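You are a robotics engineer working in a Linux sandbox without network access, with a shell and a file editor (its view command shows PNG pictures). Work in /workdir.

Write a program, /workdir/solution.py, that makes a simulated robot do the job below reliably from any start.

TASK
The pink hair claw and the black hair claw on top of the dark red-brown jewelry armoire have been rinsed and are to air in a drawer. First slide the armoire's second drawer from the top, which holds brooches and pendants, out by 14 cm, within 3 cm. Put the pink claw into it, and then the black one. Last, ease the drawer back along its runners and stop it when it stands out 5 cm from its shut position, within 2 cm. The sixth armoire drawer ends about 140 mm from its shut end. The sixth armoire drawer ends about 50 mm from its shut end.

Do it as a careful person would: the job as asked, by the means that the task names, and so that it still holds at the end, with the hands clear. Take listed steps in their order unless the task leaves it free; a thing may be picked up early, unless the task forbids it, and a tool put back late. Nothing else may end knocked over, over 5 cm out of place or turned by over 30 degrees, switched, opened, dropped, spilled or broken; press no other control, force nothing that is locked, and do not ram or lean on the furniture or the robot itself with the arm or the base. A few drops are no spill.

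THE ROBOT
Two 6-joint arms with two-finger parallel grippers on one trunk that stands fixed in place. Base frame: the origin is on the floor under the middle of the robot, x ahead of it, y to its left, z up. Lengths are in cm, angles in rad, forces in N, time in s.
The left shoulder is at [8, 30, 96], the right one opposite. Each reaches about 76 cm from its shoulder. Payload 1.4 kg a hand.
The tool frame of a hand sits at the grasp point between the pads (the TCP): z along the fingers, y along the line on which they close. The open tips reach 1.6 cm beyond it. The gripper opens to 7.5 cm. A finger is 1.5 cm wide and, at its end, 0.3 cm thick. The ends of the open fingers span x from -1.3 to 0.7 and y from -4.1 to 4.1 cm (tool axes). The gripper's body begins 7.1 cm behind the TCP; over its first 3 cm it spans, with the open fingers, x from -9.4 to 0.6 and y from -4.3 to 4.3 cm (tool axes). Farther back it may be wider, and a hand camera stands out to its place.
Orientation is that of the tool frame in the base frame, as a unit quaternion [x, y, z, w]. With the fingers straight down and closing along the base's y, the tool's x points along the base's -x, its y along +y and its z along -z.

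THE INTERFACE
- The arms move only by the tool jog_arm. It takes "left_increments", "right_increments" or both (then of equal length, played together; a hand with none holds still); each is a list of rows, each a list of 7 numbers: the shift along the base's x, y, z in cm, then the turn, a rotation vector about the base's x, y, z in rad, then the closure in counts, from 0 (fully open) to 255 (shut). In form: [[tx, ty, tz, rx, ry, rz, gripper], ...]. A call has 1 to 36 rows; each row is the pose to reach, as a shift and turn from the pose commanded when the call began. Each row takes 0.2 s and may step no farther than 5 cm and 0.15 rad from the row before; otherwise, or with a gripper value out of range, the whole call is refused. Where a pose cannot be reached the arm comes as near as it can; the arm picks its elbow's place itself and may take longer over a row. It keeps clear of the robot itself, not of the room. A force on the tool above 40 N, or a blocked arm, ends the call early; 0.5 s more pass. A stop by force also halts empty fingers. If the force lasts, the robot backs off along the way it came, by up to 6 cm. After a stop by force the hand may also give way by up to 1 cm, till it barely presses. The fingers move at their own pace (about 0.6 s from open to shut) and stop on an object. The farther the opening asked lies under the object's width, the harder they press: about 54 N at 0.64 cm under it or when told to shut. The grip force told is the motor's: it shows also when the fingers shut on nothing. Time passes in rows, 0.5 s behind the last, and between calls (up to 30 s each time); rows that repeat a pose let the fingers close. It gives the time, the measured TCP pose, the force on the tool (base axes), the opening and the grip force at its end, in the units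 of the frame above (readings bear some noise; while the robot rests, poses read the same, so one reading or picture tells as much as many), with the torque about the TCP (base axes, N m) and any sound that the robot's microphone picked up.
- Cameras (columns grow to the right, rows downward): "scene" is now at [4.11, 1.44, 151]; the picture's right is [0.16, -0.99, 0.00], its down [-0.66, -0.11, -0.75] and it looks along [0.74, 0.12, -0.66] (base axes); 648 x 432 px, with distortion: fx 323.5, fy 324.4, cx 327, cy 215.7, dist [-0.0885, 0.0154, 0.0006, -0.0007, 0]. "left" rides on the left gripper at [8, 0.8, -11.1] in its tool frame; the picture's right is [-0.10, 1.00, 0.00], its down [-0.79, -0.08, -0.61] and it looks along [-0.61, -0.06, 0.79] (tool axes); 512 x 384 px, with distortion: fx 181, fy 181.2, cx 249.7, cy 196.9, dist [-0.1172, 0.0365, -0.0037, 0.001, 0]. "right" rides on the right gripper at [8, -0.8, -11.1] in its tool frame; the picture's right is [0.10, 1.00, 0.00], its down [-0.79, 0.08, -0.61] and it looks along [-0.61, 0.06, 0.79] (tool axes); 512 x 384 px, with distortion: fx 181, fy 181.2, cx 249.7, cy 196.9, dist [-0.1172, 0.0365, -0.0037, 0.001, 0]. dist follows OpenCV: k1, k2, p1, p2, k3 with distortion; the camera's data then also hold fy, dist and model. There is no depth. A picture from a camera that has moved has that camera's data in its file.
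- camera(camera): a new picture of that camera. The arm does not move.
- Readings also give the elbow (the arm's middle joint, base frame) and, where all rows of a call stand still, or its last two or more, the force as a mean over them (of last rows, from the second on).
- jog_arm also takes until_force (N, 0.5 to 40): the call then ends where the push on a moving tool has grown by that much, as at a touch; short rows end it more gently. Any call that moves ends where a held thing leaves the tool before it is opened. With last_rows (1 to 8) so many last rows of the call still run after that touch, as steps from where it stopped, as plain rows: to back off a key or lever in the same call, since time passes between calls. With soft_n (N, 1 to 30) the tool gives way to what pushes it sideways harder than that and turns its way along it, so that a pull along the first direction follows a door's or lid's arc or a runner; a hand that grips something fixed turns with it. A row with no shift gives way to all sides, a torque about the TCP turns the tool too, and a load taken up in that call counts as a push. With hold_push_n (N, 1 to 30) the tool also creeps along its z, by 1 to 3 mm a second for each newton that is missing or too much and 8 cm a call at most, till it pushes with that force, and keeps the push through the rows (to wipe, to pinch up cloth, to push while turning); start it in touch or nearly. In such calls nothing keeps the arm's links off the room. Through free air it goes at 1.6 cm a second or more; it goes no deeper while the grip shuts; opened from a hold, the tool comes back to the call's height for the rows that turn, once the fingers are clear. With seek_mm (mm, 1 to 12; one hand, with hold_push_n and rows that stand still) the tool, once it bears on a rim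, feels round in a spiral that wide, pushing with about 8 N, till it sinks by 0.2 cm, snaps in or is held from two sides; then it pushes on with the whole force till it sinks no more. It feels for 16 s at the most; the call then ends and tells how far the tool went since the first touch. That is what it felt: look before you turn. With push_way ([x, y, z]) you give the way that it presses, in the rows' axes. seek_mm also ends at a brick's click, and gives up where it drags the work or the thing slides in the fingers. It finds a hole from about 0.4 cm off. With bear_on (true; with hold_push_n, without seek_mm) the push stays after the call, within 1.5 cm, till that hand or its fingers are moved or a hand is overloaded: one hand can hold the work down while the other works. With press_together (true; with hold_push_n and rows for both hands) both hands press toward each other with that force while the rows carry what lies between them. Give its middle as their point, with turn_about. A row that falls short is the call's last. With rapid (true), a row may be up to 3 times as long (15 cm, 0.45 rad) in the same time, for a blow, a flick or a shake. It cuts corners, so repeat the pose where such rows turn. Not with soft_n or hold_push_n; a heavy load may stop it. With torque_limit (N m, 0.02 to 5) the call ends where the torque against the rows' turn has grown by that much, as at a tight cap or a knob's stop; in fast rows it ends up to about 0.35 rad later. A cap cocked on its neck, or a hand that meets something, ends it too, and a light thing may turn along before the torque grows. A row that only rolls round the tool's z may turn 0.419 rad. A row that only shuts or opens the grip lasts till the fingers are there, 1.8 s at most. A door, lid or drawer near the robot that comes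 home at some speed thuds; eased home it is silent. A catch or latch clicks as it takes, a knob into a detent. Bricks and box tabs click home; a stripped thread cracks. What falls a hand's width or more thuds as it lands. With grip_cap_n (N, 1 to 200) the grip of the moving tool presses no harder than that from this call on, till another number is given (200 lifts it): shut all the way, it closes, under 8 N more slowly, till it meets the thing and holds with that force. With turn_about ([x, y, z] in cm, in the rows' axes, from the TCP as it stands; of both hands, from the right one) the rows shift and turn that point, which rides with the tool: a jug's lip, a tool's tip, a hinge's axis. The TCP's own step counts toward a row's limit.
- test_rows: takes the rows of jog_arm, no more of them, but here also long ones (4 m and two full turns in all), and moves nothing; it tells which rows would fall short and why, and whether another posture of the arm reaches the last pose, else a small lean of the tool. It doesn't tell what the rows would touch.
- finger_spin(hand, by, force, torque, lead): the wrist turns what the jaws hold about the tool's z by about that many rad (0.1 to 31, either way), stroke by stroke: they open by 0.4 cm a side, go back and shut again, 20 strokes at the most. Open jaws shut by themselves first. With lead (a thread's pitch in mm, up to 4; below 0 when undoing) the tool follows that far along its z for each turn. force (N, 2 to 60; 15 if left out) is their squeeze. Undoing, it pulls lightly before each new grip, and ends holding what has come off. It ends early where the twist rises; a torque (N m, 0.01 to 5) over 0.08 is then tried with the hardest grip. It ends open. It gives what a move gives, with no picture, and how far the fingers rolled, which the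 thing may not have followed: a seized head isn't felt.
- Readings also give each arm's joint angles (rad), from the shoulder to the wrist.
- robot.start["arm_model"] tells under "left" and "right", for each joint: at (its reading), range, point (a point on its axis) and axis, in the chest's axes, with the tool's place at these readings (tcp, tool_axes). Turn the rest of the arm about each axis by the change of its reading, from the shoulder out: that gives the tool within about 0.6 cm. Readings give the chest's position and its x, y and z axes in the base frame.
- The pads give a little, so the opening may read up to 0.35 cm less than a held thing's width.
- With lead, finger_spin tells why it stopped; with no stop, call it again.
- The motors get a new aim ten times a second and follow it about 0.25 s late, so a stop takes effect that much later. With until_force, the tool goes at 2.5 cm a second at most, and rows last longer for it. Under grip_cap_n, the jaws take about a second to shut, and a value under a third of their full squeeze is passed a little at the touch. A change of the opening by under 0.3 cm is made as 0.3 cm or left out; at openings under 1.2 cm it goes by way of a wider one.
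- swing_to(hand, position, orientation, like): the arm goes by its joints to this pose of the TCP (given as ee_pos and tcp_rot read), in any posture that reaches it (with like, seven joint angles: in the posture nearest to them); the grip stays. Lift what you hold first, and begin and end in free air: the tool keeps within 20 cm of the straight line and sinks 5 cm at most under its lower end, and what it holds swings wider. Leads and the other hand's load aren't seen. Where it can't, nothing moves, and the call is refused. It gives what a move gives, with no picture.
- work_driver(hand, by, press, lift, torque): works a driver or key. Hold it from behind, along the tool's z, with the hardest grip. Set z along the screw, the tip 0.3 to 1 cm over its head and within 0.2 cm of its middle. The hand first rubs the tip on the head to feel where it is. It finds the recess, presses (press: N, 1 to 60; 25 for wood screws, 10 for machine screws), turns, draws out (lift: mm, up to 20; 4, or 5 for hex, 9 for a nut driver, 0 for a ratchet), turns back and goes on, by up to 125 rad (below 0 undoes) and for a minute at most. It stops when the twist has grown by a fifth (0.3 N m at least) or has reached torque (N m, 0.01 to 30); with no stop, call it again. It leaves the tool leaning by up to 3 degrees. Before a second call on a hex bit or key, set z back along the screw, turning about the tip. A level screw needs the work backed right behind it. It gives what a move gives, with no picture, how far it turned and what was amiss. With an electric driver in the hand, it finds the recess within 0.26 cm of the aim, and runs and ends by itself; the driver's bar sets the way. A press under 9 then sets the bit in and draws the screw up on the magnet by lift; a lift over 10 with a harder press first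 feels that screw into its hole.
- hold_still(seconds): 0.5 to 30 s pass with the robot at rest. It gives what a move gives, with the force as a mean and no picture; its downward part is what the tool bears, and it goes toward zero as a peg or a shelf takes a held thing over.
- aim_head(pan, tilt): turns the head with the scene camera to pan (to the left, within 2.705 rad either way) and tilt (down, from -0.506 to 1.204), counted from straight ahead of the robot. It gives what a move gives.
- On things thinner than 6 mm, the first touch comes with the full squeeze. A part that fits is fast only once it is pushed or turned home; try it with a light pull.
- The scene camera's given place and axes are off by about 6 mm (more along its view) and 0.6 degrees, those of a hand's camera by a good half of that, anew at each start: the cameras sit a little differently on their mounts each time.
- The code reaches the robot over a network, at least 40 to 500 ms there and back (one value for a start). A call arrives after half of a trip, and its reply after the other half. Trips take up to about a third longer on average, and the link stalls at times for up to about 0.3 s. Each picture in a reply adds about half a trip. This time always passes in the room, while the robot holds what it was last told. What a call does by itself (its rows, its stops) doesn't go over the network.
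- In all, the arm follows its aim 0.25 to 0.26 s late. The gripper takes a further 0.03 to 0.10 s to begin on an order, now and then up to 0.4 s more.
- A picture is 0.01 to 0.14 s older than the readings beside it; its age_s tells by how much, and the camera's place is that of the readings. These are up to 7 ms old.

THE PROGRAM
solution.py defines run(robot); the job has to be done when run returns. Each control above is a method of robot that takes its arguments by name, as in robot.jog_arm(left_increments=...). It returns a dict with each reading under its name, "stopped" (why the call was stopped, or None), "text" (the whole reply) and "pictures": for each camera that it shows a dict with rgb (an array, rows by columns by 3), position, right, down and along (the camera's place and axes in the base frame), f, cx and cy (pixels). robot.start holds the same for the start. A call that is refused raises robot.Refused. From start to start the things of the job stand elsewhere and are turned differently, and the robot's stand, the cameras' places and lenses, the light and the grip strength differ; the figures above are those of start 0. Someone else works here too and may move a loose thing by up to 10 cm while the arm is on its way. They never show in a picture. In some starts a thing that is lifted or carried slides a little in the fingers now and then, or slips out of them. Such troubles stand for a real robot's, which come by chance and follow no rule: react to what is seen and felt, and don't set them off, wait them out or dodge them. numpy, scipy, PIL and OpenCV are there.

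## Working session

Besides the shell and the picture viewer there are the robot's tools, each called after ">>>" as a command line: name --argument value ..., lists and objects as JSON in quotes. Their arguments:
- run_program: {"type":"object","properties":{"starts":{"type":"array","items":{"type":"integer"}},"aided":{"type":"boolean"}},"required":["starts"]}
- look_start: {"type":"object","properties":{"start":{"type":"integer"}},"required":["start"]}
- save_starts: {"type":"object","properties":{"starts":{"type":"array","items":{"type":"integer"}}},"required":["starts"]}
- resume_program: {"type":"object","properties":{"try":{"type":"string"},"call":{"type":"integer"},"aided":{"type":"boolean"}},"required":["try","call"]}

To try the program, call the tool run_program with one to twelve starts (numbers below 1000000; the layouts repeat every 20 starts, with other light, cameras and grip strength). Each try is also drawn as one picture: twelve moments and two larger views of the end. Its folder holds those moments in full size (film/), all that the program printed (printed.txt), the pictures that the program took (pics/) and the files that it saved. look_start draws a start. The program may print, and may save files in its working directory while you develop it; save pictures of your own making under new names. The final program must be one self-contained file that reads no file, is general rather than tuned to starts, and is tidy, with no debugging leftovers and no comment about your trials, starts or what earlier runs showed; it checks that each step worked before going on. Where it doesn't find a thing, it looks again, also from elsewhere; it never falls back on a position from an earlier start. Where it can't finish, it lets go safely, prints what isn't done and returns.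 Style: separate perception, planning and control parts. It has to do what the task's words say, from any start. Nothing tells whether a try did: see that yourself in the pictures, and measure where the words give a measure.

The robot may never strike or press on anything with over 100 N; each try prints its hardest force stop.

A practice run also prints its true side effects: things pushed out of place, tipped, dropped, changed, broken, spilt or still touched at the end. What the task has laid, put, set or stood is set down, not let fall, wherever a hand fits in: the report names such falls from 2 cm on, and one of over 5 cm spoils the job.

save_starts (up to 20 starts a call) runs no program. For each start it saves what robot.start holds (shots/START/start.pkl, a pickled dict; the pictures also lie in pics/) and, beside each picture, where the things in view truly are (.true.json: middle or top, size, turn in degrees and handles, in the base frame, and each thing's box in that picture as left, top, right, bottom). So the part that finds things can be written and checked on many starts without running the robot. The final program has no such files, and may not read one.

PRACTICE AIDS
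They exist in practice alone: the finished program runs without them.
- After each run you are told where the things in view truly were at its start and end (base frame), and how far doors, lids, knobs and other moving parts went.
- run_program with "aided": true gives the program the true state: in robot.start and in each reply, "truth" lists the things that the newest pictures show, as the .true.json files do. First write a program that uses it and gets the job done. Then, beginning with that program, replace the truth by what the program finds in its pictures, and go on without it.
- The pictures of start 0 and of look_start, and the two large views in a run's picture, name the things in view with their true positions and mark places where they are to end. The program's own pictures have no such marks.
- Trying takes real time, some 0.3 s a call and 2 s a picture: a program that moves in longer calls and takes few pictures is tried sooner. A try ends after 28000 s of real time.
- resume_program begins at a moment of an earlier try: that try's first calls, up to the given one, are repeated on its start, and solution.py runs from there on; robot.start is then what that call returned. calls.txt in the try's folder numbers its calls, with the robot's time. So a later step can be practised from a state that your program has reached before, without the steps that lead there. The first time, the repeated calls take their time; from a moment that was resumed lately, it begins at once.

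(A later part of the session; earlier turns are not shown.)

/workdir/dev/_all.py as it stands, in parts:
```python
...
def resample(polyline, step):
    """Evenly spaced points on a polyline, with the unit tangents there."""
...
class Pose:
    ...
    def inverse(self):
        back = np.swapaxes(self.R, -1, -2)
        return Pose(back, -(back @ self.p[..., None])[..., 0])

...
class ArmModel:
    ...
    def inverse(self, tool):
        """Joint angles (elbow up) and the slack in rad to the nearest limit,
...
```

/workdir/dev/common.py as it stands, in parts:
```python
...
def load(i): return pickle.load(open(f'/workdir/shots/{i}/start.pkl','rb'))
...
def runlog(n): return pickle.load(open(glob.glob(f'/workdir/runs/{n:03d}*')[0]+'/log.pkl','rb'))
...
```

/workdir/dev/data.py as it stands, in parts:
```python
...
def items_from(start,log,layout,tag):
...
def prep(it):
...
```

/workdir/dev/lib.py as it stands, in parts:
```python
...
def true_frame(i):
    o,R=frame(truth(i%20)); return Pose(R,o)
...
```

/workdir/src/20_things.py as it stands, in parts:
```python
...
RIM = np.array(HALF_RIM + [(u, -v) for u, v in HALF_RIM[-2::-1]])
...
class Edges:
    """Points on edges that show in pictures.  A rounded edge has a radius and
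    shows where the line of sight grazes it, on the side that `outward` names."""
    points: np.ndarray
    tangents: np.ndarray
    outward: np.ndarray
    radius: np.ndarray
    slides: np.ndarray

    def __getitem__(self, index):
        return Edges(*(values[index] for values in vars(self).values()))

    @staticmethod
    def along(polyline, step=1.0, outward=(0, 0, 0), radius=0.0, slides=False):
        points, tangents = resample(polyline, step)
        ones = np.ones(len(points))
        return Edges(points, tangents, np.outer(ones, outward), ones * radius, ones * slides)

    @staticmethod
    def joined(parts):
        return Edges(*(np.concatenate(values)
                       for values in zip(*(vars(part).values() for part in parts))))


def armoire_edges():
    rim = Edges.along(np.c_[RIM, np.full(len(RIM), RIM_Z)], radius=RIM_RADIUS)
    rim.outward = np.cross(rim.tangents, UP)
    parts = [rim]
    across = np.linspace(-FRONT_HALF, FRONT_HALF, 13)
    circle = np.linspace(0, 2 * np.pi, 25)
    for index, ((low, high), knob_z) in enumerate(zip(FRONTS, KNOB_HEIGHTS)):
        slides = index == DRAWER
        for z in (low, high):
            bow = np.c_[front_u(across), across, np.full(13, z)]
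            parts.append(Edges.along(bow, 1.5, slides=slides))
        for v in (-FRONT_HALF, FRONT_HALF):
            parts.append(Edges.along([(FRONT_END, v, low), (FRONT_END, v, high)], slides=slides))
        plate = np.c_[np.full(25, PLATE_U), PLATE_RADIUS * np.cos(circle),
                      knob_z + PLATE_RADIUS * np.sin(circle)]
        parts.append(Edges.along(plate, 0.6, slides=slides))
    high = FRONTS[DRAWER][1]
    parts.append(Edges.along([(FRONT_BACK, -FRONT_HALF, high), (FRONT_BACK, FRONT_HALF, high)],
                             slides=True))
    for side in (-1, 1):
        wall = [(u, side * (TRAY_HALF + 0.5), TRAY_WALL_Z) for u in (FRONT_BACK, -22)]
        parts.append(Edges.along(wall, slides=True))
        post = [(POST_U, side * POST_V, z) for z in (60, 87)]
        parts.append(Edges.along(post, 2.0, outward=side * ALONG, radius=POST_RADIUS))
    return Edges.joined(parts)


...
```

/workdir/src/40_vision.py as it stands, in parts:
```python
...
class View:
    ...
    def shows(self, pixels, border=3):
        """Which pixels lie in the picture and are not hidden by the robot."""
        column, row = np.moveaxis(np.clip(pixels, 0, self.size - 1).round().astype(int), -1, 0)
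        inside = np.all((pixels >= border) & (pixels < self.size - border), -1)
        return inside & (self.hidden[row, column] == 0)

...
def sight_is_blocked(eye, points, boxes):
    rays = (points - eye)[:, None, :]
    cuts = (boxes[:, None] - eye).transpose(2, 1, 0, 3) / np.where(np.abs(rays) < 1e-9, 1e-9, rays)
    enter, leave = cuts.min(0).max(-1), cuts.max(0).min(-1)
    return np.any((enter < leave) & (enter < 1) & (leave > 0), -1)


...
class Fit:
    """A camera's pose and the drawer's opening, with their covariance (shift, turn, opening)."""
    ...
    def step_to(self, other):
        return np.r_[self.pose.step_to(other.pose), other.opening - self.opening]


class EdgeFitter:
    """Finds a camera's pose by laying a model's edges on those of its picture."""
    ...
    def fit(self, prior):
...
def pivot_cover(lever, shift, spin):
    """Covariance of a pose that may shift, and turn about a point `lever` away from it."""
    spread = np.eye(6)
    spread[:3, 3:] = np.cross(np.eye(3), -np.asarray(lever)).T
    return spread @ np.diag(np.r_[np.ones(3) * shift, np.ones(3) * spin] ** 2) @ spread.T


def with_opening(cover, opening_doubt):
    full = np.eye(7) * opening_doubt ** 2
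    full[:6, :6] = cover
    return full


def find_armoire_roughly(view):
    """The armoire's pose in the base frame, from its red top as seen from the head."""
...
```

```bash
cd /workdir && cat src/30_robot.py src/40_vision.py
```

```text
# -------------------------------------------------------- model of the robot

SIDES = {"left": 1, "right": -1}
FULL_GAP = 7.5


class ArmModel:
    """Kinematics of one arm in the base frame; joint angles come six to a row."""
    SHOULDER_OFFSET, UPPER_ARM, FOREARM, ELBOW_BEND = 2.0, 26.4, 25.22, 0.2402
    WRIST_LINK = 7.41
    WRIST_IN_TOOL = np.array([-4.45, 0.0, -16.6])

    def __init__(self, side, start):
        model = start["arm_model"][side]
        self.sign = SIDES[side]
        self.limits = np.delete(model["range"], 2, axis=0)
        self.shoulder = np.array([*model["point"][0][:2], model["point"][1][2]]) + start["chest position"]

    def forward(self, q):
        """The tool's pose, and the arm's skeleton: shoulder, elbow, forearm's end,
        wrist centre and the end of the wrist motor."""
        azimuth = -self.sign * q[..., 0]
        radial = np.stack([np.cos(azimuth), np.sin(azimuth), 0 * azimuth], -1)
        sideways = np.cross(UP, radial)

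        def leaning(angle):
            return radial * np.sin(angle)[..., None] + UP * np.cos(angle)[..., None]

        pitch = q[..., 1] + q[..., 2] + q[..., 3]
        shoulder = self.shoulder + self.SHOULDER_OFFSET * radial
        elbow = shoulder + self.UPPER_ARM * leaning(q[..., 1])
        cuff = elbow + self.FOREARM * leaning(q[..., 1] + q[..., 2] - self.ELBOW_BEND)
        wrist = cuff + self.WRIST_LINK * leaning(pitch)
        swing = (self.sign * (q[..., 4] - np.pi / 2))[..., None]
        roll = (self.sign * q[..., 5])[..., None]
        z = leaning(pitch) * np.cos(swing) + sideways * np.sin(swing)
        belly = leaning(pitch + np.pi / 2)
        x = belly * np.cos(roll) - np.cross(z, belly) * np.sin(roll)
        R = np.stack([x, np.cross(z, x), z], -1)
        skeleton = np.stack([shoulder, elbow, cuff, wrist, wrist - 7.0 * belly], -2)
        return Pose(R, wrist - R @ self.WRIST_IN_TOOL), skeleton

    def inverse(self, tool):
        """Joint angles (elbow up) and the slack in rad to the nearest limit,
        which is negative where the pose is out of reach."""
        x, y, z = np.moveaxis(tool.R, -1, 0)
        wrist = tool.p + tool.R @ self.WRIST_IN_TOOL - self.shoulder
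        radial = unit(wrist * [1, 1, 0])
        pitch = np.arctan2(dot(z, radial), z[..., 2]) % (2 * np.pi)
        out = dot(wrist, radial) - self.SHOULDER_OFFSET - self.WRIST_LINK * np.sin(pitch)
        rise = wrist[..., 2] - self.WRIST_LINK * np.cos(pitch)
        a, b = self.UPPER_ARM, self.FOREARM
        bend = np.arccos(np.clip((out ** 2 + rise ** 2 - a * a - b * b) / (2 * a * b), -1, 1))
        lean = np.arctan2(out, rise) - np.arctan2(b * np.sin(bend), a + b * np.cos(bend))
        belly = radial * np.cos(pitch)[..., None] - UP * np.sin(pitch)[..., None]
        q = np.stack([-self.sign * np.arctan2(radial[..., 1], radial[..., 0]),
                      lean, bend + self.ELBOW_BEND, pitch - lean - bend - self.ELBOW_BEND,
                      np.pi / 2 + self.sign * np.arcsin(np.clip(dot(z, np.cross(UP, radial)), -1, 1)),
                      self.sign * np.arctan2(dot(y, belly), dot(x, belly))], -1)
        slack = np.minimum(q - self.limits[:, 0], self.limits[:, 1] - q).min(-1)
        return q, np.minimum(slack, 0.2 * (a + b - np.hypot(out, rise)))

    def jacobian(self, q):
        """Step of the tool (shift, turn) for each joint's angle."""
        here = self.forward(q)[0]
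        return here.step_to(self.forward(q + 1e-4 * np.eye(6))[0]).T / 1e-4


def hand_hulls(gap):
    """Corners of the gripper's convex parts, in the tool's frame."""
    profile = [(0.3, 1.7, 0.3), (-1.2, 1.7, 0.3), (0.6, -4.8, 2.7), (-9.4, -4.6, 2.7),
               (0.6, -6.5, 2.7), (-9.4, -6.5, 2.7)]
    fingers = [np.array([(x, side * (gap / 2 + y), z) for x, z, thick in profile for y in (0, thick)])
               for side in (-1, 1)]
    return fingers + [lattice((-9.4, 0.6), (-4.3, 4.3), (-8.5, -5.6)),
                      lattice((-7.5, -1.4), (-3, 3), (-19, -8.5))]


# ---------------------------------------------------------------- perception

class View:
    """A picture with its lens, and the camera's pose as the robot reads it."""
    BINS = 8

    def __init__(self, picture):
        self.rgb = np.asarray(picture["rgb"], np.float32)
        self.size = np.array(self.rgb.shape[1::-1])
        axes = np.column_stack([picture[name] for name in ("right", "down", "along")])
        self.read_pose = Pose(turn(turn_vector(axes)), np.array(picture["position"], float))
        self.focal = np.array([picture["f"], picture.get("fy", picture["f"])])
        self.centre = np.array([picture["cx"], picture["cy"]])
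        self.lens = np.array(picture.get("dist", np.zeros(5)), float)
        self.pose = None
        self.hidden = np.zeros(self.rgb.shape[:2], np.uint8)
        smooth = np.log(cv2.GaussianBlur(self.rgb, (0, 0), 0.6) + 10)
        self.light = smooth.mean(-1)
        self.red = smooth[..., 0] - smooth[..., 1]
        self.blue = smooth[..., 2] - smooth[..., 1]
        self.strength = self._edge_strength()

    def _edge_strength(self):
        """For each direction, how clearly an edge with that normal shows (0 to 1)."""
        y, x = np.mgrid[-5:6, -5:6]
        maps = []
        for angle in np.arange(self.BINS) * np.pi / self.BINS:
            across, along = x * np.cos(angle) + y * np.sin(angle), y * np.cos(angle) - x * np.sin(angle)
            kernel = across * np.exp(-across ** 2 / 1.1 - along ** 2 / 9)
            kernel = (kernel / np.sum(kernel * across)).astype(np.float32)
            slope = np.hypot(cv2.filter2D(self.light, -1, kernel) / 0.07,
                             cv2.filter2D(self.red, -1, kernel) / 0.04)
            maps.append(slope / (1 + slope))
        return np.array(maps)

    def project(self, points, pose=None):
        """Pixels of the points; those far off the view's axis land outside the picture."""
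        pose = pose or self.pose
        local = (points - pose.p[..., None, :]) @ pose.R
        flat = local[..., :2] / np.maximum(local[..., 2:], 0.05)
        flat *= np.minimum(1, 2.6 / np.maximum(np.linalg.norm(flat, axis=-1, keepdims=True), 1e-9))
        x, y = flat[..., 0], flat[..., 1]
        k1, k2, p1, p2, k3 = self.lens
        r2 = x * x + y * y
        gain = 1 + r2 * (k1 + r2 * (k2 + r2 * k3))
        bent = np.stack([x * gain + 2 * p1 * x * y + p2 * (r2 + 2 * x * x),
                         y * gain + p1 * (r2 + 2 * y * y) + 2 * p2 * x * y], -1)
        return bent * self.focal + self.centre

    def shows(self, pixels, border=3):
        """Which pixels lie in the picture and are not hidden by the robot."""
        column, row = np.moveaxis(np.clip(pixels, 0, self.size - 1).round().astype(int), -1, 0)
        inside = np.all((pixels >= border) & (pixels < self.size - border), -1)
        return inside & (self.hidden[row, column] == 0)

    def hide(self, hulls, pose, margin):
        """Mark convex bodies, widened by a margin in pixels, as hiding what is behind them."""
        for corners in hulls:
            outline = cv2.convexHull(self.project(corners, pose).round().astype(np.int32))
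            cv2.fillConvexPoly(self.hidden, outline, 1)
            cv2.polylines(self.hidden, [outline], True, 1, 2 * margin + 1)


def sample(image, pixels):
    """Interpolated values of an image at an (n, m, 2) array of pixels."""
    return cv2.remap(image, pixels.astype(np.float32), None, cv2.INTER_LINEAR,
                     borderMode=cv2.BORDER_REPLICATE)


def sight_is_blocked(eye, points, boxes):
    rays = (points - eye)[:, None, :]
    cuts = (boxes[:, None] - eye).transpose(2, 1, 0, 3) / np.where(np.abs(rays) < 1e-9, 1e-9, rays)
    enter, leave = cuts.min(0).max(-1), cuts.max(0).min(-1)
    return np.any((enter < leave) & (enter < 1) & (leave > 0), -1)


@dataclass
class Fit:
    """A camera's pose and the drawer's opening, with their covariance (shift, turn, opening)."""
    pose: Pose
    opening: float
    cover: np.ndarray
    support: float = 0.0
    count: int = 0

    def nudged(self, step):
        return replace(self, pose=self.pose.nudged(step), opening=self.opening + step[6])

    def step_to(self, other):
        return np.r_[self.pose.step_to(other.pose), other.opening - self.opening]


class EdgeFitter:
    """Finds a camera's pose by laying a model's edges on those of its picture."""

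    def __init__(self, view, edges, blockers=None):
        self.view, self.edges, self.blockers = view, edges, blockers
        self.random = np.random.default_rng(0)
        self.stack = view.strength.reshape(-1, view.size[0])

    def _lay_out(self, fit):
        """Pixels and normals of the visible edge points, and how the pixels move with the fit."""
        edges, view = self.edges, self.view
        points = edges.points + np.outer(edges.slides, OUT) * fit.opening
        graze = unit(np.cross(points - fit.pose.p, edges.tangents))
        points = points + graze * (edges.radius * np.sign(dot(graze, edges.outward)))[:, None]
        pixels = view.project(points, fit.pose)
        run = view.project(points + 0.01 * edges.tangents, fit.pose) - pixels
        seen = view.shows(pixels) & (np.linalg.norm(run, axis=1) > 0.008)
        if self.blockers:
            seen &= ~sight_is_blocked(fit.pose.p, points, self.blockers(fit.opening))
        points, pixels, run = points[seen], pixels[seen], unit(run[seen])
        moved = view.project(points, fit.pose.nudged(1e-4 * np.eye(6)))
        slid = view.project(points + 1e-4 * np.outer(edges.slides[seen], OUT), fit.pose)
        motion = (np.concatenate([moved, slid[None]]) - pixels) / 1e-4
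        return pixels, np.c_[-run[:, 1], run[:, 0]], motion

    def _look_up(self, stack, pixels, normals):
        bins = np.round(np.arctan2(normals[:, 1], normals[:, 0]) / np.pi * View.BINS) % View.BINS
        pixels = np.clip(pixels, 0, self.view.size - 1) + np.outer(bins, (0, self.view.size[1]))
        return sample(stack, pixels)

    def _contrast(self, blur):
        """Edge strength, blurred, above that of its surroundings."""
        maps = [cv2.GaussianBlur(m, (0, 0), blur) - cv2.blur(m, (int(6 * blur) + 9,) * 2)
                for m in self.view.strength]
        return (np.array(maps) * (self.view.hidden == 0)).reshape(self.stack.shape)

    def _search(self, prior, keep=4):
        """Some distinct rough fits, from random trials that narrow in on the best."""
        pixels, normals, motion = self._lay_out(prior)
        stride = max(1, len(pixels) // 200)
        pixels, normals, motion = pixels[::stride], normals[::stride], motion[:, ::stride]
        motion = np.tensordot(np.linalg.cholesky(prior.cover).T, motion, 1).astype(np.float32)
        sway = motion.reshape(7, -1) @ motion.reshape(7, -1).T / len(pixels)

        def rate(trials, stack):
            shown = self._look_up(stack, pixels + np.tensordot(trials, motion, 1), normals)
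            return shown.mean(1) - 0.0015 * dot(trials, trials)

        stacks = {blur: self._contrast(blur) for blur in (3.0, 1.8, 1.0)}
        trials = self.random.normal(0, 1.15, (12000, 7))
        scores = rate(trials, stacks[3.0])
        found = []
        for _ in range(keep):
            best = trials[np.argmax(scores)]
            scores[dot((trials - best) @ sway, trials - best) < 7 ** 2] = -np.inf
            for blur in (3.0, 3.0, 1.8, 1.8, 1.0):
                spread = np.linalg.cholesky(np.linalg.inv(sway / (0.7 * blur) ** 2 + 2 * np.eye(7)))
                near = best + self.random.normal(size=(600, 7)) @ spread.T
                best = near[np.argsort(rate(near, stacks[blur]))[-12:]].mean(0)
            found.append(prior.nudged(np.linalg.cholesky(prior.cover) @ best))
        return found, stacks[1.0]

    def _settle(self, fit, prior):
        """Pull each edge point to the nearest clear edge, by robust least squares."""
        trust = np.linalg.inv(prior.cover)
        offsets = np.arange(-4, 4.01, 0.25)
        for reach in (2.5, 2.0, 1.6, 1.3, 1.0, 1.0):
            pixels, normals, motion = self._lay_out(fit)
            if len(pixels) < 20:
                return replace(prior, support=0.0, count=0)
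            profiles = self._look_up(self.stack, pixels + offsets[:, None, None] * normals, normals)
            peaks = (profiles >= np.roll(profiles, 1, 0)) & (profiles >= np.roll(profiles, -1, 0))
            peaks[[0, -1]] = False
            pull = peaks * profiles ** 2 * np.exp(-0.5 * (offsets[:, None] / reach) ** 2)
            misses, weights = offsets[pull.argmax(0)], pull.max(0)
            slopes = dot(motion, normals).T
            information = slopes.T @ (slopes * weights[:, None])
            step = np.linalg.solve(information + trust,
                                   slopes.T @ (weights * misses) + trust @ fit.step_to(prior))
            fit = fit.nudged(step)
        return replace(fit, cover=np.linalg.inv(information / 4 + trust),
                       support=float(np.mean(weights > 0.12)), count=len(pixels))

    def fit(self, prior):
        if len(self._lay_out(prior)[0]) < 20:
            return replace(prior, support=0.0, count=0)
        guesses, contrast = self._search(prior)

        def merit(fit):
            if not fit.count:
                return -np.inf
            pixels, normals, _ = self._lay_out(fit)
            off = prior.step_to(fit)
            return (self._look_up(contrast, pixels[None], normals).mean()
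                    - 0.0015 * off @ np.linalg.solve(prior.cover, off))

        return max((self._settle(guess, prior) for guess in guesses), key=merit)


def pivot_cover(lever, shift, spin):
    """Covariance of a pose that may shift, and turn about a point `lever` away from it."""
    spread = np.eye(6)
    spread[:3, 3:] = np.cross(np.eye(3), -np.asarray(lever)).T
    return spread @ np.diag(np.r_[np.ones(3) * shift, np.ones(3) * spin] ** 2) @ spread.T


def with_opening(cover, opening_doubt):
    full = np.eye(7) * opening_doubt ** 2
    full[:6, :6] = cover
    return full


def find_armoire_roughly(view):
    """The armoire's pose in the base frame, from its red top as seen from the head."""
    xs, ys = np.arange(0.0, 140), np.arange(-100.0, 100)
    plane = lattice(xs, ys, [TOP_Z])
    pixels = view.project(plane, view.read_pose).reshape(len(xs), len(ys), 2)
    wood = np.clip((view.red - np.median(view.red) - 0.25) / 0.2, 0, 1)
    wood *= np.clip((view.light - np.median(view.light) + 0.75) / 0.3, 0, 1)
    chart = sample(wood.astype(np.float32), pixels) * view.shows(pixels)
    middle = np.array([RIM[:, 0].mean() / 2 + RIM[:, 0].min() / 4, 0])
    best = (0.0, None)
    for yaw in np.radians(np.arange(90, 271, 3)):
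        spin = turn(yaw * UP)[:2, :2]
        shape = np.zeros((81, 81), np.float32)
        cv2.fillPoly(shape, [((lid_outline() - middle) @ spin.T + 40)[:, ::-1].round().astype(np.int32)], 1)
        border = cv2.dilate(shape, np.ones((9, 9))) - shape
        scores = cv2.filter2D(chart, -1, shape / shape.sum() - border / border.sum())
        row, column = np.unravel_index(scores.argmax(), scores.shape)
        place = np.array([xs[row], ys[column]])
        facing = -place @ spin[:, 0] / np.linalg.norm(place)
        if scores.max() > best[0] and facing > 0.5:
            best = (scores.max(), level_pose([*(place - spin @ middle), 0], yaw))
    return best
```

```bash
cd /workdir && cat dev/common.py dev/lib.py dev/data.py dev/head.py dev/pics.py dev/ba2.py
```

```text
import pickle,json,cv2,numpy as np
def load(i): return pickle.load(open(f'/workdir/shots/{i}/start.pkl','rb'))
def truth(i,cam='scene'): return json.load(open(f'/workdir/shots/{i}/pics/000_{cam}.true.json'))['things']
def frame(T):
    for t in T:
        if t['name']=='sixth armoire drawer':
            a=np.degrees(np.arctan2(t['axis'][1],t['axis'][0]))%360
            a=139.0 if abs(a-139)<5 else 184.0 if abs(a-184)<5 else a
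            a=np.radians(a); u=np.array([np.cos(a),np.sin(a),0]); v=np.array([-u[1],u[0],0])
            o=np.array(t['handles'][0])-u*t['now']; o[2]=0
            return o,np.array([u,v,[0,0,1]]).T
def proj(p,X):
    X=np.asarray(X,float); d=X-p['position']
    z=d@p['along']; x=d@p['right']/z; y=d@p['down']/z
    k1,k2,p1,p2,k3=p['dist']; r=x*x+y*y; g=1+k1*r+k2*r*r+k3*r**3
    return np.stack([p['f']*(x*g+2*p1*x*y+p2*(r+2*x*x))+p['cx'],p['fy']*(y*g+p1*(r+2*y*y)+2*p2*x*y)+p['cy']],-1)
def rect(p,X):
    uv=proj(p,X).astype(np.float32)
    return cv2.remap(np.ascontiguousarray(p['rgb'][:,:,::-1]),uv[...,0],uv[...,1],cv2.INTER_CUBIC)
import glob
from scipy.spatial.transform import Rotation as Rot
from scipy.optimize import least_squares
def runlog(n): return pickle.load(open(glob.glob(f'/workdir/runs/{n:03d}*')[0]+'/log.pkl','rb'))
def moved(p,x):
    E=Rot.from_rotvec(x[:3]).as_matrix(); q=dict(p); q['position']=p['position']+x[3:6]
    for k in('right','down','along'): q[k]=E@p[k]
    return q
def gamma(im,g=.7): return (255*(im/255)**g).astype(np.uint8)
def grid(im,a0,b0,s,sa=1,sb=1,step=5):
    H,W=im.shape[:2]; ov=im.copy()
    for g in range(-100,150,step):
        y=int(round((g-a0)*s*sa)); x=int(round((g-b0)*s*sb))
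        if 0<=y<H: cv2.line(ov,(0,y),(W,y),(0,255,255)); cv2.putText(im,str(g),(0,y),0,.4,(0,255,255))
        if 0<=x<W: cv2.line(ov,(x,0),(x,H),(0,255,255)); cv2.putText(im,str(g),(x,12),0,.4,(0,255,255))
    return cv2.addWeighted(im,.75,ov,.25,0)
import glob,sys
sys.path.insert(0,'/workdir/dev')
_src=''.join(open(f).read() for f in sorted(glob.glob('/workdir/src/[0-9]*.py')))
exec(compile(_src,'/workdir/dev/_all.py','exec')); open('/workdir/dev/_all.py','w').write(_src)
from common import load,truth,frame,runlog,gamma,grid
import pickle,time
def true_frame(i):
    o,R=frame(truth(i%20)); return Pose(R,o)
def overlay(view,fitter,fit,s=2,g=.7):
    im=cv2.resize(gamma(view.rgb[:,:,::-1],g),None,fx=s,fy=s,interpolation=cv2.INTER_CUBIC)
    px,n,_=fitter._lay_out(fit)
    for p in px: cv2.circle(im,tuple(int(x) for x in ((p+.5)*s-.5)*8),8,(0,255,0),-1,cv2.LINE_AA,3)
    return im
def tile(ims,cols,name='a'):
    ims=list(ims)
    while len(ims)%cols: ims.append(ims[0]*0)
    cv2.imwrite(f'/workdir/view/{name}.png',np.vstack([np.hstack(ims[j:j+cols]) for j in range(0,len(ims),cols)]))
from lib import *
import lib
def read_tool(r,h): return Pose(Rotation.from_quat(r[h+'_tcp_rot']).as_matrix(),np.array(r[h+'_ee_pos']))
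def items_from(start,log,layout,tag):
    T=true_frame(layout); out=[]; last=start; D=0
    for k,(t,r) in enumerate([('s',start)]+list(log)):
        if 'left_ee_pos' in r: last=r
        for x in r.get('truth',[]):
            if x['name']=='sixth armoire drawer': D=x['now']
        for c,p in r.get('pictures',{}).items():
            out.append(dict(tag=f'{tag}.{k}{c[0]}',cam=c,pic=p,T=T,D=D,r=last,start=start,run=tag))
    return out
def prep(it):
    v=View(it['pic']); T=it['T']; cam=T.inverse()@v.read_pose
    for h in SIDES:
        if it['cam'] in(h,'scene'):
            tool=read_tool(it['r'],h)
            v.hide([tool.carry(x) for x in hand_hulls(it['r'][h+'_finger_gap'])],v.read_pose,6 if it['cam']==h else 8)
            if it['cam']=='scene':
                sk=ArmModel(h,it['start']).forward(np.delete(it['r'][h+'_joint angles'],2))[1]
                cube=lattice(*[(-4,4)]*3)
                v.hide([np.r_[a+cube,b+cube] for a,b in zip(sk[:-1],sk[1:])],v.read_pose,3)
    if it['cam']=='scene': cover=pivot_cover([0,0,0],.5,np.radians(.4))
    else: cover=pivot_cover(T.inverse().carry([read_tool(it['r'],it['cam']).p])[0]-cam.p,1.0,np.radians(2.8))
    return v,Fit(cam,it['D'],with_opening(cover,.02))
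import numpy as np, pickle
from scipy.spatial.transform import Rotation as Rot
def tool(az,pitch,roll=0):
    R0=np.array([[-1,0,0],[0,1,0],[0,0,-1.]])
    return Rot.from_euler('z',az,degrees=True).as_matrix()@Rot.from_euler('y',-pitch,degrees=True).as_matrix()@R0@Rot.from_euler('z',roll,degrees=True).as_matrix()
class H:
    def __init__(s,robot): s.robot=robot; s.log=[]; s.r=robot.start
    def rec(s,tag,r,hand=None):
        s.log.append((tag,r))
        if 'left_ee_pos' in r: s.r=r
        if hand: print(tag,r['stopped'],r['time'],r[hand+'_ee_pos'],'F',r[hand+'_force'],'gap',r[hand+'_finger_gap'],r[hand+'_finger_force'],[l for l in r['text'].split('\n') if 'ound' in l],[t['now'] for t in r.get('truth',[]) if t['name']=='sixth armoire drawer'])
        return r
    def go(s,hand,P,R,g=0,step=3,**kw):
        r=s.r; p=np.array(r[hand+'_ee_pos']); Rm=Rot.from_quat(r[hand+'_tcp_rot'])
        d=np.array(P)-p; w=(Rot.from_matrix(R)*Rm.inv()).as_rotvec()
        return s.jog(hand,d,w,g,step,**kw)
    def jog(s,hand,d,w=(0,0,0),g=0,step=3,**kw):
        d=np.array(d,float); w=np.array(w,float)
        n=int(max(np.linalg.norm(d)/step,np.linalg.norm(w)/0.12))+1
        rows=[[*(d*k/n),*(w*k/n),g] for k in range(1,n+1)]
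        return s.rec('go',s.robot.jog_arm(**{hand+'_increments':rows},**kw),hand)
    def cam(s,c): return s.rec('cam',s.robot.camera(camera=c))
    def head(s,p,t): return s.rec('head',s.robot.aim_head(pan=p,tilt=t))
    def save(s): pickle.dump(s.log,open('log.pkl','wb'))
import sys,glob,cv2,numpy as np
run=sys.argv[1]; cam=sys.argv[2]; cols=int(sys.argv[3]); sel=sys.argv[4:] 
d=glob.glob(f'/workdir/runs/{run}*')[0]
F=sorted(glob.glob(f'{d}/pics/*_{cam}.png'))
if sel: F=[F[int(i)] for i in sel]
ims=[]
for f in F:
    im=cv2.imread(f); im=(255*(im/255)**0.8).astype(np.uint8); cv2.putText(im,f.split('/')[-1][:3],(3,18),0,.6,(0,255,255),2); ims.append(im)
while len(ims)%cols: ims.append(ims[0]*0)
cv2.imwrite('/workdir/view/a.png',np.vstack([np.hstack(ims[j:j+cols]) for j in range(0,len(ims),cols)]))
from data import *
# finger polylines (x, y, z) for the +y finger, mirrored; then asymmetric parts
x0=np.array([(0.35,4.0,1.7),(0.45,4.58,-1.0),(0.52,6.1,-4.8),(0.58,6.23,-6.2),
 (0.3,3.75,1.7),(-1.2,3.75,1.5),(-3,3.8,-1.0),(-5,3.8,-3.2),
 (0.55,-3.0,-6.3),(0.55,-.3,-6.3),(0.55,.5,-7.4),(0.55,2.5,-7.4),(0.55,4.2,-6.2),(0.55,6.0,-6.2),(0.55,6.2,-6.2),(-3,6.2,-6.2),(0.55,-6.2,-6.6),(-3,-6.2,-6.6),(0.55,0.1,-6.5),(0.55,0.1,-7.2)],float)
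sig=np.ones_like(x0)*.3; sig[:,0]=.03; sig[4:8,1]=.03; sig[8:14,1]=.01; sig[[0,4],2]=.05; sig[14:,2]=.1
def edges(x,side):
    x=x.reshape(-1,3)*[1,-side,1]; P=[]
    for s in(1,-1):
        P+=[Edges.along(x[:4]*[1,s,1],.5),Edges.along(x[4:8]*[1,s,1],.5)]
    return Edges.joined(P+[Edges.along(x[k:k+2],st) for k,st in((8,.3),(10,.3),(12,.3),(14,.5),(16,.5),(18,.15))])
items=[]
for i in range(20):
    s=load(i)
    for h in SIDES:
        v=View(s['pictures'][h]); m=read_tool(s,h).inverse()@v.read_pose
        items.append(dict(side=SIDES[h],v=v,prior=Fit(m,0.,with_opening(pivot_cover([0,0,0],.3,np.radians(.3)),.01))))
x=x0.ravel().copy(); sg=sig.ravel()
for rnd in range(12):
    EE={s:(edges(x,s),[edges(x+1e-6*e,s) for e in np.eye(len(x))]) for s in(1,-1)}; A=np.diag(1/sg**2); b=(x0.ravel()-x)/sg**2
    for it in items:
        E,Es=EE[it['side']]; v=it['v']; ft=EdgeFitter(v,E)
        fit=it['fit']=ft.fit(it['prior']) if rnd in(0,4,8) else ft._settle(it['fit'],it['prior'])
        px,nr,mo=ft._lay_out(fit); al=v.project(E.points,fit.pose); idx=np.abs(px[:,None]-al[None]).sum(-1).argmin(1)
        Jm=np.array([dot((v.project(e.points,fit.pose)[idx]-px)/1e-6,nr) for e in Es]).T; Jp=dot(mo,nr).T
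        off=np.arange(-6,6.01,.25); pr=ft._look_up(ft.stack,px+off[:,None,None]*nr,nr)
        pk=(pr>=np.roll(pr,1,0))&(pr>=np.roll(pr,-1,0)); pk[[0,-1]]=False
        pull=pk*pr**2*np.exp(-.5*(off[:,None]/(4 if rnd<5 else 1.5))**2); m,w=off[pull.argmax(0)],pull.max(0)
        tr=np.linalg.inv(it['prior'].cover); Hpp=Jp.T@(Jp*w[:,None])+tr; Hpm=Jp.T@(Jm*w[:,None]); bp=Jp.T@(w*m)+tr@fit.step_to(it['prior'])
        A+=Jm.T@(Jm*w[:,None])-Hpm.T@np.linalg.solve(Hpp,Hpm); b+=Jm.T@(w*m)-Hpm.T@np.linalg.solve(Hpp,bp)
    x=x+np.linalg.solve(A,b)
print(x.reshape(-1,3).round(2).tolist())
e=np.array([it['prior'].step_to(it['fit']) for it in items]); e[:,3:]*=57.3; print(e.mean(0).round(2),e.std(0).round(2)); print([round(it['fit'].support,2) for it in items])
tile([overlay(it['v'],EdgeFitter(it['v'],EE[it['side']][0]),it['fit'],2.2)[350:700,240:860] for it in items[:40:13]],2)
```

View /workdir/start0/pics/000_scene.png

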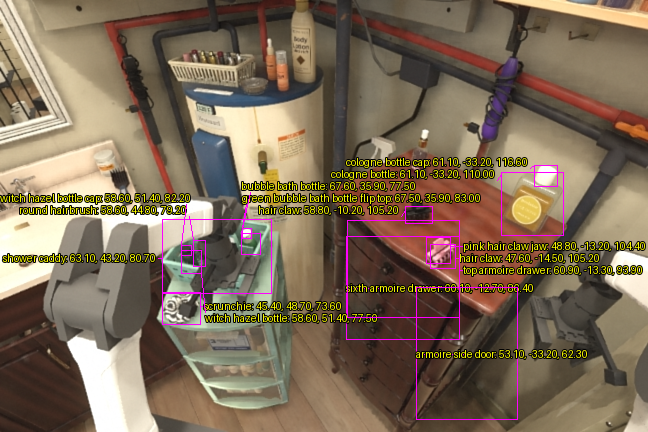

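```bash
cd /workdir && cat dev/reach.py dev/t1.py; python3 dev/pics.py 006 right 3 ; ls runs/006_start13/pics runs/005_start1/pics | grep png | tr '\n' ' '; python3 -c "
import json
print(json.dumps(json.load(open('shots/0/pics/000_scene.true.json')))[:2500])"
```

```text
from common import *
from kin import *
import itertools
def claws(i):
    out=[]
    for t in truth(i):
        if t['name']=='hair claw':
            y=np.radians(t['yaw']); a=np.array([np.cos(y),np.sin(y),0]); w=np.array([-a[1],a[0],0])
            out.append((np.array(t['centre'])-w*0.8,a,w,t))
    return out
if __name__=='__main__':
  for i in range(20):
    for c,a,w,t in claws(i):
        c=c.copy(); c[2]=104.8; line=f"{i} {c[:2].round(0)} {t['yaw']}: "
        for hand in('left','right'):
          for nm,y0 in(('W',w),('L',a)):
            best=None
            for pit in range(0,91,5):
              for s in (1,-1):
                y=y0*s; f=np.cross(y,UP); th=np.radians(pit)
                z=f*np.sin(th)-UP*np.cos(th); R=np.array([np.cross(y,z),y,z]).T
                q,D=ik(hand,c,R)
                if D<50.8 and (q>LIM[:,0]+.08).all() and (q<LIM[:,1]-.08).all(): best=pit; break
              if best is not None: break
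            line+=f' {hand[0]}{nm}={best}'
        print(line)
from lib import *
E=armoire_edges(); ims=[]
for i in range(20):
    s=load(i); t=time.time(); v=View(s['pictures']['scene']); sc,F=find_armoire_roughly(v); T=true_frame(i)
    cam=F.inverse()@v.read_pose
    cover=pivot_cover(np.array([-18,0,103])-cam.p,[1.5,1.5,.8],np.radians([.8,.8,3]))
    ft=EdgeFitter(v,E,sight_blockers); fit=ft.fit(Fit(cam,0.,with_opening(cover,.01)))
    G=v.read_pose@fit.pose.inverse(); err=(T.inverse()@v.read_pose).step_to(fit.pose)
    e0=T.step_to(F)
    print(i,round(sc,2),e0[:2].round(1),np.degrees(e0[5]).round(1),'|',err[:3].round(2),np.degrees(err[3:]).round(2),round(fit.support,2),fit.count,round(time.time()-t,1))
    if i in(0,7,9,16):
        c=v.project(np.array([[-10,0,90.]]),fit.pose)[0]; im=overlay(v,ft,fit,3); x,y=int(c[0]*3),int(np.clip(c[1]*3,330,960)); ims.append(im[y-330:y+330,x-330:x+330])
tile(ims,2)
s=load(0)
for h in SIDES:
    m=ArmModel(h,s); q=np.delete(s[h+'_joint angles'],2); P,_=m.forward(q); print(P.p,s[h+'_ee_pos'],m.inverse(P),q)
    q=q+.3; print(m.inverse(m.forward(q)[0])[0]-q)
000_left.png 000_right.png 000_scene.png 006_left.png 008_left.png 011_left.png 014_left.png 016_left.png 017_scene.png 020_left.png 022_left.png 025_left.png 027_scene.png 000_left.png 000_right.png 000_scene.png 005_scene.png 007_scene.png 009_scene.png 011_scene.png 014_scene.png 018_right.png 020_right.png 022_right.png 024_right.png 027_right.png 029_right.png 031_right.png 034_scene.png {"time_s": 0.0, "things": [{"name": "sixth armoire drawer", "centre": [60.1, -12.7, 86.4], "handles": [[49.9, -4.1, 87.8]], "moves": "slides", "axis": [-0.75, 0.66, 0.0], "now": 0.0, "shut_open": [0.0, 20.0], "box": [346, 236, 459, 339]}, {"name": "hair claw", "centre": [47.6, -14.5, 105.2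], "size": [6.0, 1.5, 4.3], "yaw": 137.0, "tilt": 0, "foot_top_z": [103.1, 107.4], "box": [430, 244, 455, 268]}, {"name": "hair claw", "centre": [58.8, -10.2, 105.2], "size": [6.0, 1.5, 4.3], "yaw": 114.0, "tilt": 0, "foot_top_z": [103.1, 107.4], "box": [405, 206, 432, 223]}, {"name": "face wash tube", "centre": [58.3, 37.4, 81.7], "size": [6.0, 4.2, 18.5], "yaw": -105.0, "tilt": 0, "foot_top_z": [72.5, 91.0]}, {"name": "scrunchie", "centre": [45.4, 48.7, 73.6], "corners": [[50.0, 47.8, 73.8], [45.9, 53.6, 73.8], [40.5, 49.5, 74.2], [44.2, 44.2, 74.1]], "top_z": 75.4, "box": [162, 292, 200, 324]}, {"name": "round hairbrush", "centre": [58.6, 44.8, 79.2], "size": [6.0, 5.7, 13.5], "yaw": -135.0, "tilt": 0, "foot_top_z": [72.5, 86.0], "box": [193, 240, 205, 266]}, {"name": "green bubble bath bottle flip top", "centre": [67.5, 35.9, 83.0], "handles": [[65.8, 36.0, 83.1]], "moves": "turns", "axis": [0.05, 1.0, 0.0], "pivot": [69.1, 35.8, 82.6], "now": -0.0, "shut_open": [0.0, 150.0], "box": [242, 228, 251, 238]}, {"name": "witch hazel bottle cap", "centre": [58.6, 51.4, 82.2], "size": [2.7, 2.9, 1.6], "yaw": -105.0, "tilt": 0, "foot_top_z": [81.4, 83.0], "box": [181, 245, 191, 255]}, {"name": "shower caddy", "centre": [63.1, 43.2, 80.7], "size": [24.9, 20.9, 17.4], "yaw": -93.0, "tilt": 0, "foot_top_z": [72.1, 89.4], "handles": [[63.1, 43.2, 88.6]], "box": [162, 219, 271, 293]}, {"name": "bubble bath bottle", "centre": [67.6, 35.9, 77.5], "size": [5.6, 3.5, 10.1], "yaw": -93.0, "tilt": 0, "foot_top_z": [72.5, 82.6], "box": [241, 233, 260, 254]}, {"name": "witch hazel bottle", "centre": [58.6, 51.4, 77.5], "size": [4.0, 4.0, 10.1], "yaw": -105.0, "tilt": 0, "foot_top_z": [72.5, 82.6], "box": [181, 250, 201, 273]}, {"name": "armoire side door", "centre": [53.1, -33.2, 62.3], "handles":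 [[42.3, -24.4, 80.0]], "moves": "turns", "axis": [0.0, 0.0, 1.0], "pivot": [63.6, -43.1, 0.0], "now": 0.0, "shut_open": [0.0, 95.0], "box": [416, 287, 517, 419]}, {"name": "cologne bottle", "centre": [61.1, -33.2, 110.0], "size": [8.2, 4.0, 13.8], "yaw": -127.0, "tilt": 0, "foot_top_z": [103.1, 116.9], "box": [501, 172, 563, 235]}, {"name": "pink hair claw jaw", "centre": [48.8, -13.2, 104.4], "h
```

View /workdir/view/a.png

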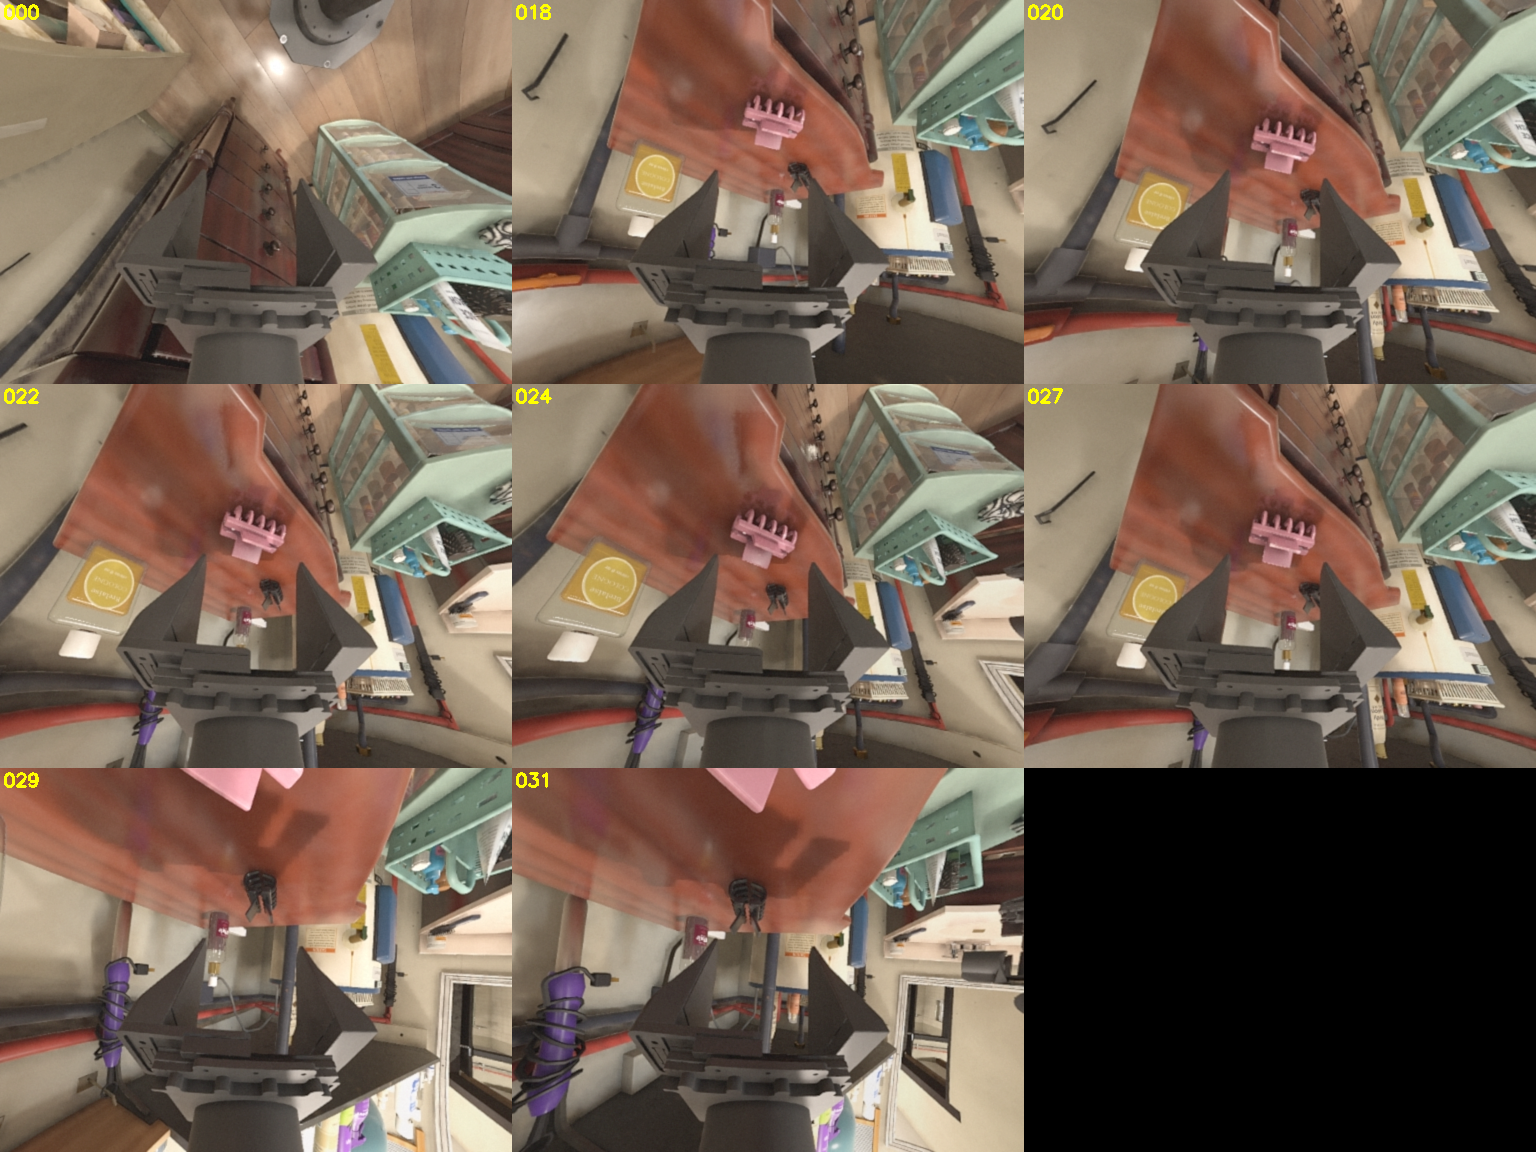

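```bash
cd /workdir && python3 - <<'E'
import re
s=open('src/20_things.py').read()
s=s.replace('''    def along(polyline, step=1.0, outward=(0, 0, 0), radius=0.0, slides=False):
        points, tangents = resample(polyline, step)''','''    def along(polyline, outward=(0, 0, 0), radius=0.0, slides=False):
        points, tangents = resample(polyline, Edges.STEP)''')
s=s.replace('''    slides: np.ndarray

    def __getitem__(self, index):
        return Edges(*(values[index] for values in vars(self).values()))
''','''    slides: np.ndarray
    STEP = 0.3
''')
s=s.replace("Edges.along(bow, 1.5, slides","Edges.along(bow, slides").replace("Edges.along(plate, 0.6, slides","Edges.along(plate, slides").replace("Edges.along(post, 2.0, outward","Edges.along(post, outward")
open('src/20_things.py','w').write(s)
s=open('src/40_vision.py').read()
s=s.replace('''        seen = view.shows(pixels) & (np.linalg.norm(run, axis=1) > 0.008)
        if self.blockers:
            seen &= ~sight_is_blocked(fit.pose.p, points, self.blockers(fit.opening))
''','''        length = np.cumsum(np.linalg.norm(run, axis=1)) * Edges.STEP / 0.01
        seen = view.shows(pixels) & (np.diff(length // self.SPACING, prepend=0) > 0)
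        if self.blockers:
            seen[seen] = ~sight_is_blocked(fit.pose.p, points[seen], self.blockers(fit.opening))
''')
s=s.replace('''laying a model's edges on those of its picture."""
''','''laying a model's edges on those of its picture."""
    SPACING = 4
''')
s=s.replace("middle = np.array([RIM[:, 0].mean() / 2 + RIM[:, 0].min() / 4, 0])","middle = (RIM.min(0) + RIM.max(0)) / 2")
open('src/40_vision.py','w').write(s)
E
cat > dev/t2.py <<'E'
from data import *
E=armoire_edges(); out=[]
for i in range(20):
    s=load(i); it=items_from(s,[],i,f's{i}'); it=[x for x in it if x['cam']=='scene'][0]
    v,prior=prep(it); t=time.time(); sc,F=find_armoire_roughly(v); T=true_frame(i)
    cam=F.inverse()@v.read_pose
    cover=pivot_cover(np.array([-18,0,103])-cam.p,[1.5,1.5,.8],np.radians([.8,.8,3]))
    ft=EdgeFitter(v,E,sight_blockers); fit=ft.fit(Fit(cam,0.,with_opening(cover,.01)))
    err=(T.inverse()@v.read_pose).step_to(fit.pose); e0=T.step_to(F)
    print(i,round(sc,2),e0[:2].round(1),np.degrees(e0[5]).round(1),'|',err[:3].round(2),np.degrees(err[3:]).round(2),round(fit.support,2),fit.count,round(time.time()-t,1))
    out.append((it,fit.pose,i))
for n,l in((6,13),):
    for it in items_from(load(l),runlog(n),l,f'r{n}')[3:]:
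        if it['cam']=='scene' and len(out)<24: continue
        v,prior=prep(it); ft=EdgeFitter(v,E,sight_blockers); fit=ft.fit(prior); err=prior.step_to(fit)
        print(it['tag'],err[:3].round(2),np.degrees(err[3:6]).round(2),round(fit.support,2),fit.count); out.append((it,fit.pose,l))
pickle.dump([(it['pic'],it['cam'],it['r'],it['start'],(p.R,p.p),l) for it,p,l in out],open('/workdir/view/fits.pkl','wb'))
E
python3 dev/t2.py
```

```text
0 0.74 [-0.9  1.3] 2.0 | [-0.12  0.69  0.56] [0.32 0.04 0.07] 0.89 542 3.3
1 0.68 [-2.5  0.6] -4.0 | [-0.15  0.18  0.46] [0.13 0.34 0.62] 0.85 404 2.7
2 0.74 [-2.   0.2] 2.0 | [-1.13 -0.67 -0.31] [ 0.18  0.07 -0.04] 0.74 426 2.0
3 0.64 [ 0.1 -1.6] 2.0 | [-0.61 -0.72 -0.69] [ 0.09 -0.38  0.43] 0.79 326 3.4
4 0.68 [-1.   0.5] 2.0 | [-1.1   0.4  -0.22] [ 0.21 -0.27  0.23] 0.8 373 3.0
5 0.59 [-0.9  0.4] 2.0 | [ 0.34  0.02 -0.01] [ 0.17  0.39 -0.34] 0.78 362 3.2
6 0.68 [-0.   0.4] 2.0 | [0.06 0.03 0.43] [ 0.69 -0.09 -0.16] 0.83 395 3.1
7 0.75 [0.5 0.6] -1.0 | [-0.07 -0.49 -0.86] [ 0.3  -0.11 -0.32] 0.91 435 1.5
8 0.73 [-0.9  0.3] 2.0 | [0.24 0.36 0.02] [ 0.14 -0.   -0.09] 0.82 483 1.4
9 0.65 [-2.6 -0.4] 5.0 | [-0.48  0.16  0.79] [ 0.14 -0.01  0.32] 0.84 474 2.5
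10 0.75 [-0.5  0.6] -1.0 | [-0.58  0.49 -0.28] [ 0.19 -0.19  0.09] 0.92 295 1.8
11 0.63 [-0.9 -0.6] 2.0 | [-0.09  0.18  0.11] [-0.02 -0.2   0.34] 0.71 269 2.3
12 0.6 [-4.1  1.1] 5.0 | [-0.49 -0.13  0.59] [ 0.05  0.59 -0.36] 0.8 372 2.2
13 0.61 [-1.9 -0.6] 2.0 | [-0.37 -0.23 -0.18] [-0.03 -0.11  0.67] 0.76 283 1.5
14 0.66 [-2.9  1.3] 2.0 | [0.01 0.77 0.65] [-0.03  0.43  0.64] 0.77 450 2.0
15 0.7 [-1.  -1.5] 2.0 | [0.09 0.14 0.07] [-0.34 -0.41  0.69] 0.87 382 3.2
16 0.73 [-0.5 -0.4] -1.0 | [-0.83  0.36 -0.92] [-0.16  0.15  0.44] 0.86 518 2.7
17 0.66 [-1.5  1.9] 2.0 | [-0.01  0.81  0.17] [ 0.4   0.62 -0.23] 0.77 507 1.6
18 0.7 [-1.5  1.6] -4.0 | [-0.78  0.94  0.12] [-0.03  0.17  0.2 ] 0.89 316 2.7
19 0.75 [0.6 0.9] -1.0 | [-0.64 -0.    0.12] [ 0.54 -0.3  -0.03] 0.78 446 2.2
r6.15r [-0.25  0.27  0.17] [0.26 1.49 0.12] 0.72 454
r6.17r [-0.23  0.29 -0.14] [ 0.08  1.87 -0.17] 0.71 553
r6.19r [-0.11  0.29 -0.47] [-0.03  2.51  0.24] 0.69 567
r6.21r [-0.04  0.11 -0.65] [ 0.07  2.62 -0.4 ] 0.64 565
r6.23r [-0.23  0.24 -0.21] [ 0.11  1.87 -0.25] 0.69 573
r6.25r [-0.2   0.5   0.32] [ 0.14  1.02 -0.73] 0.96 125
r6.27r [-0.01  0.02  0.05] [ 0.05  1.37 -1.45] 0.93 121
r6.29s [-0.26 -0.27 -0.16] [-0.1  -0.14  0.59] 0.85 453
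```

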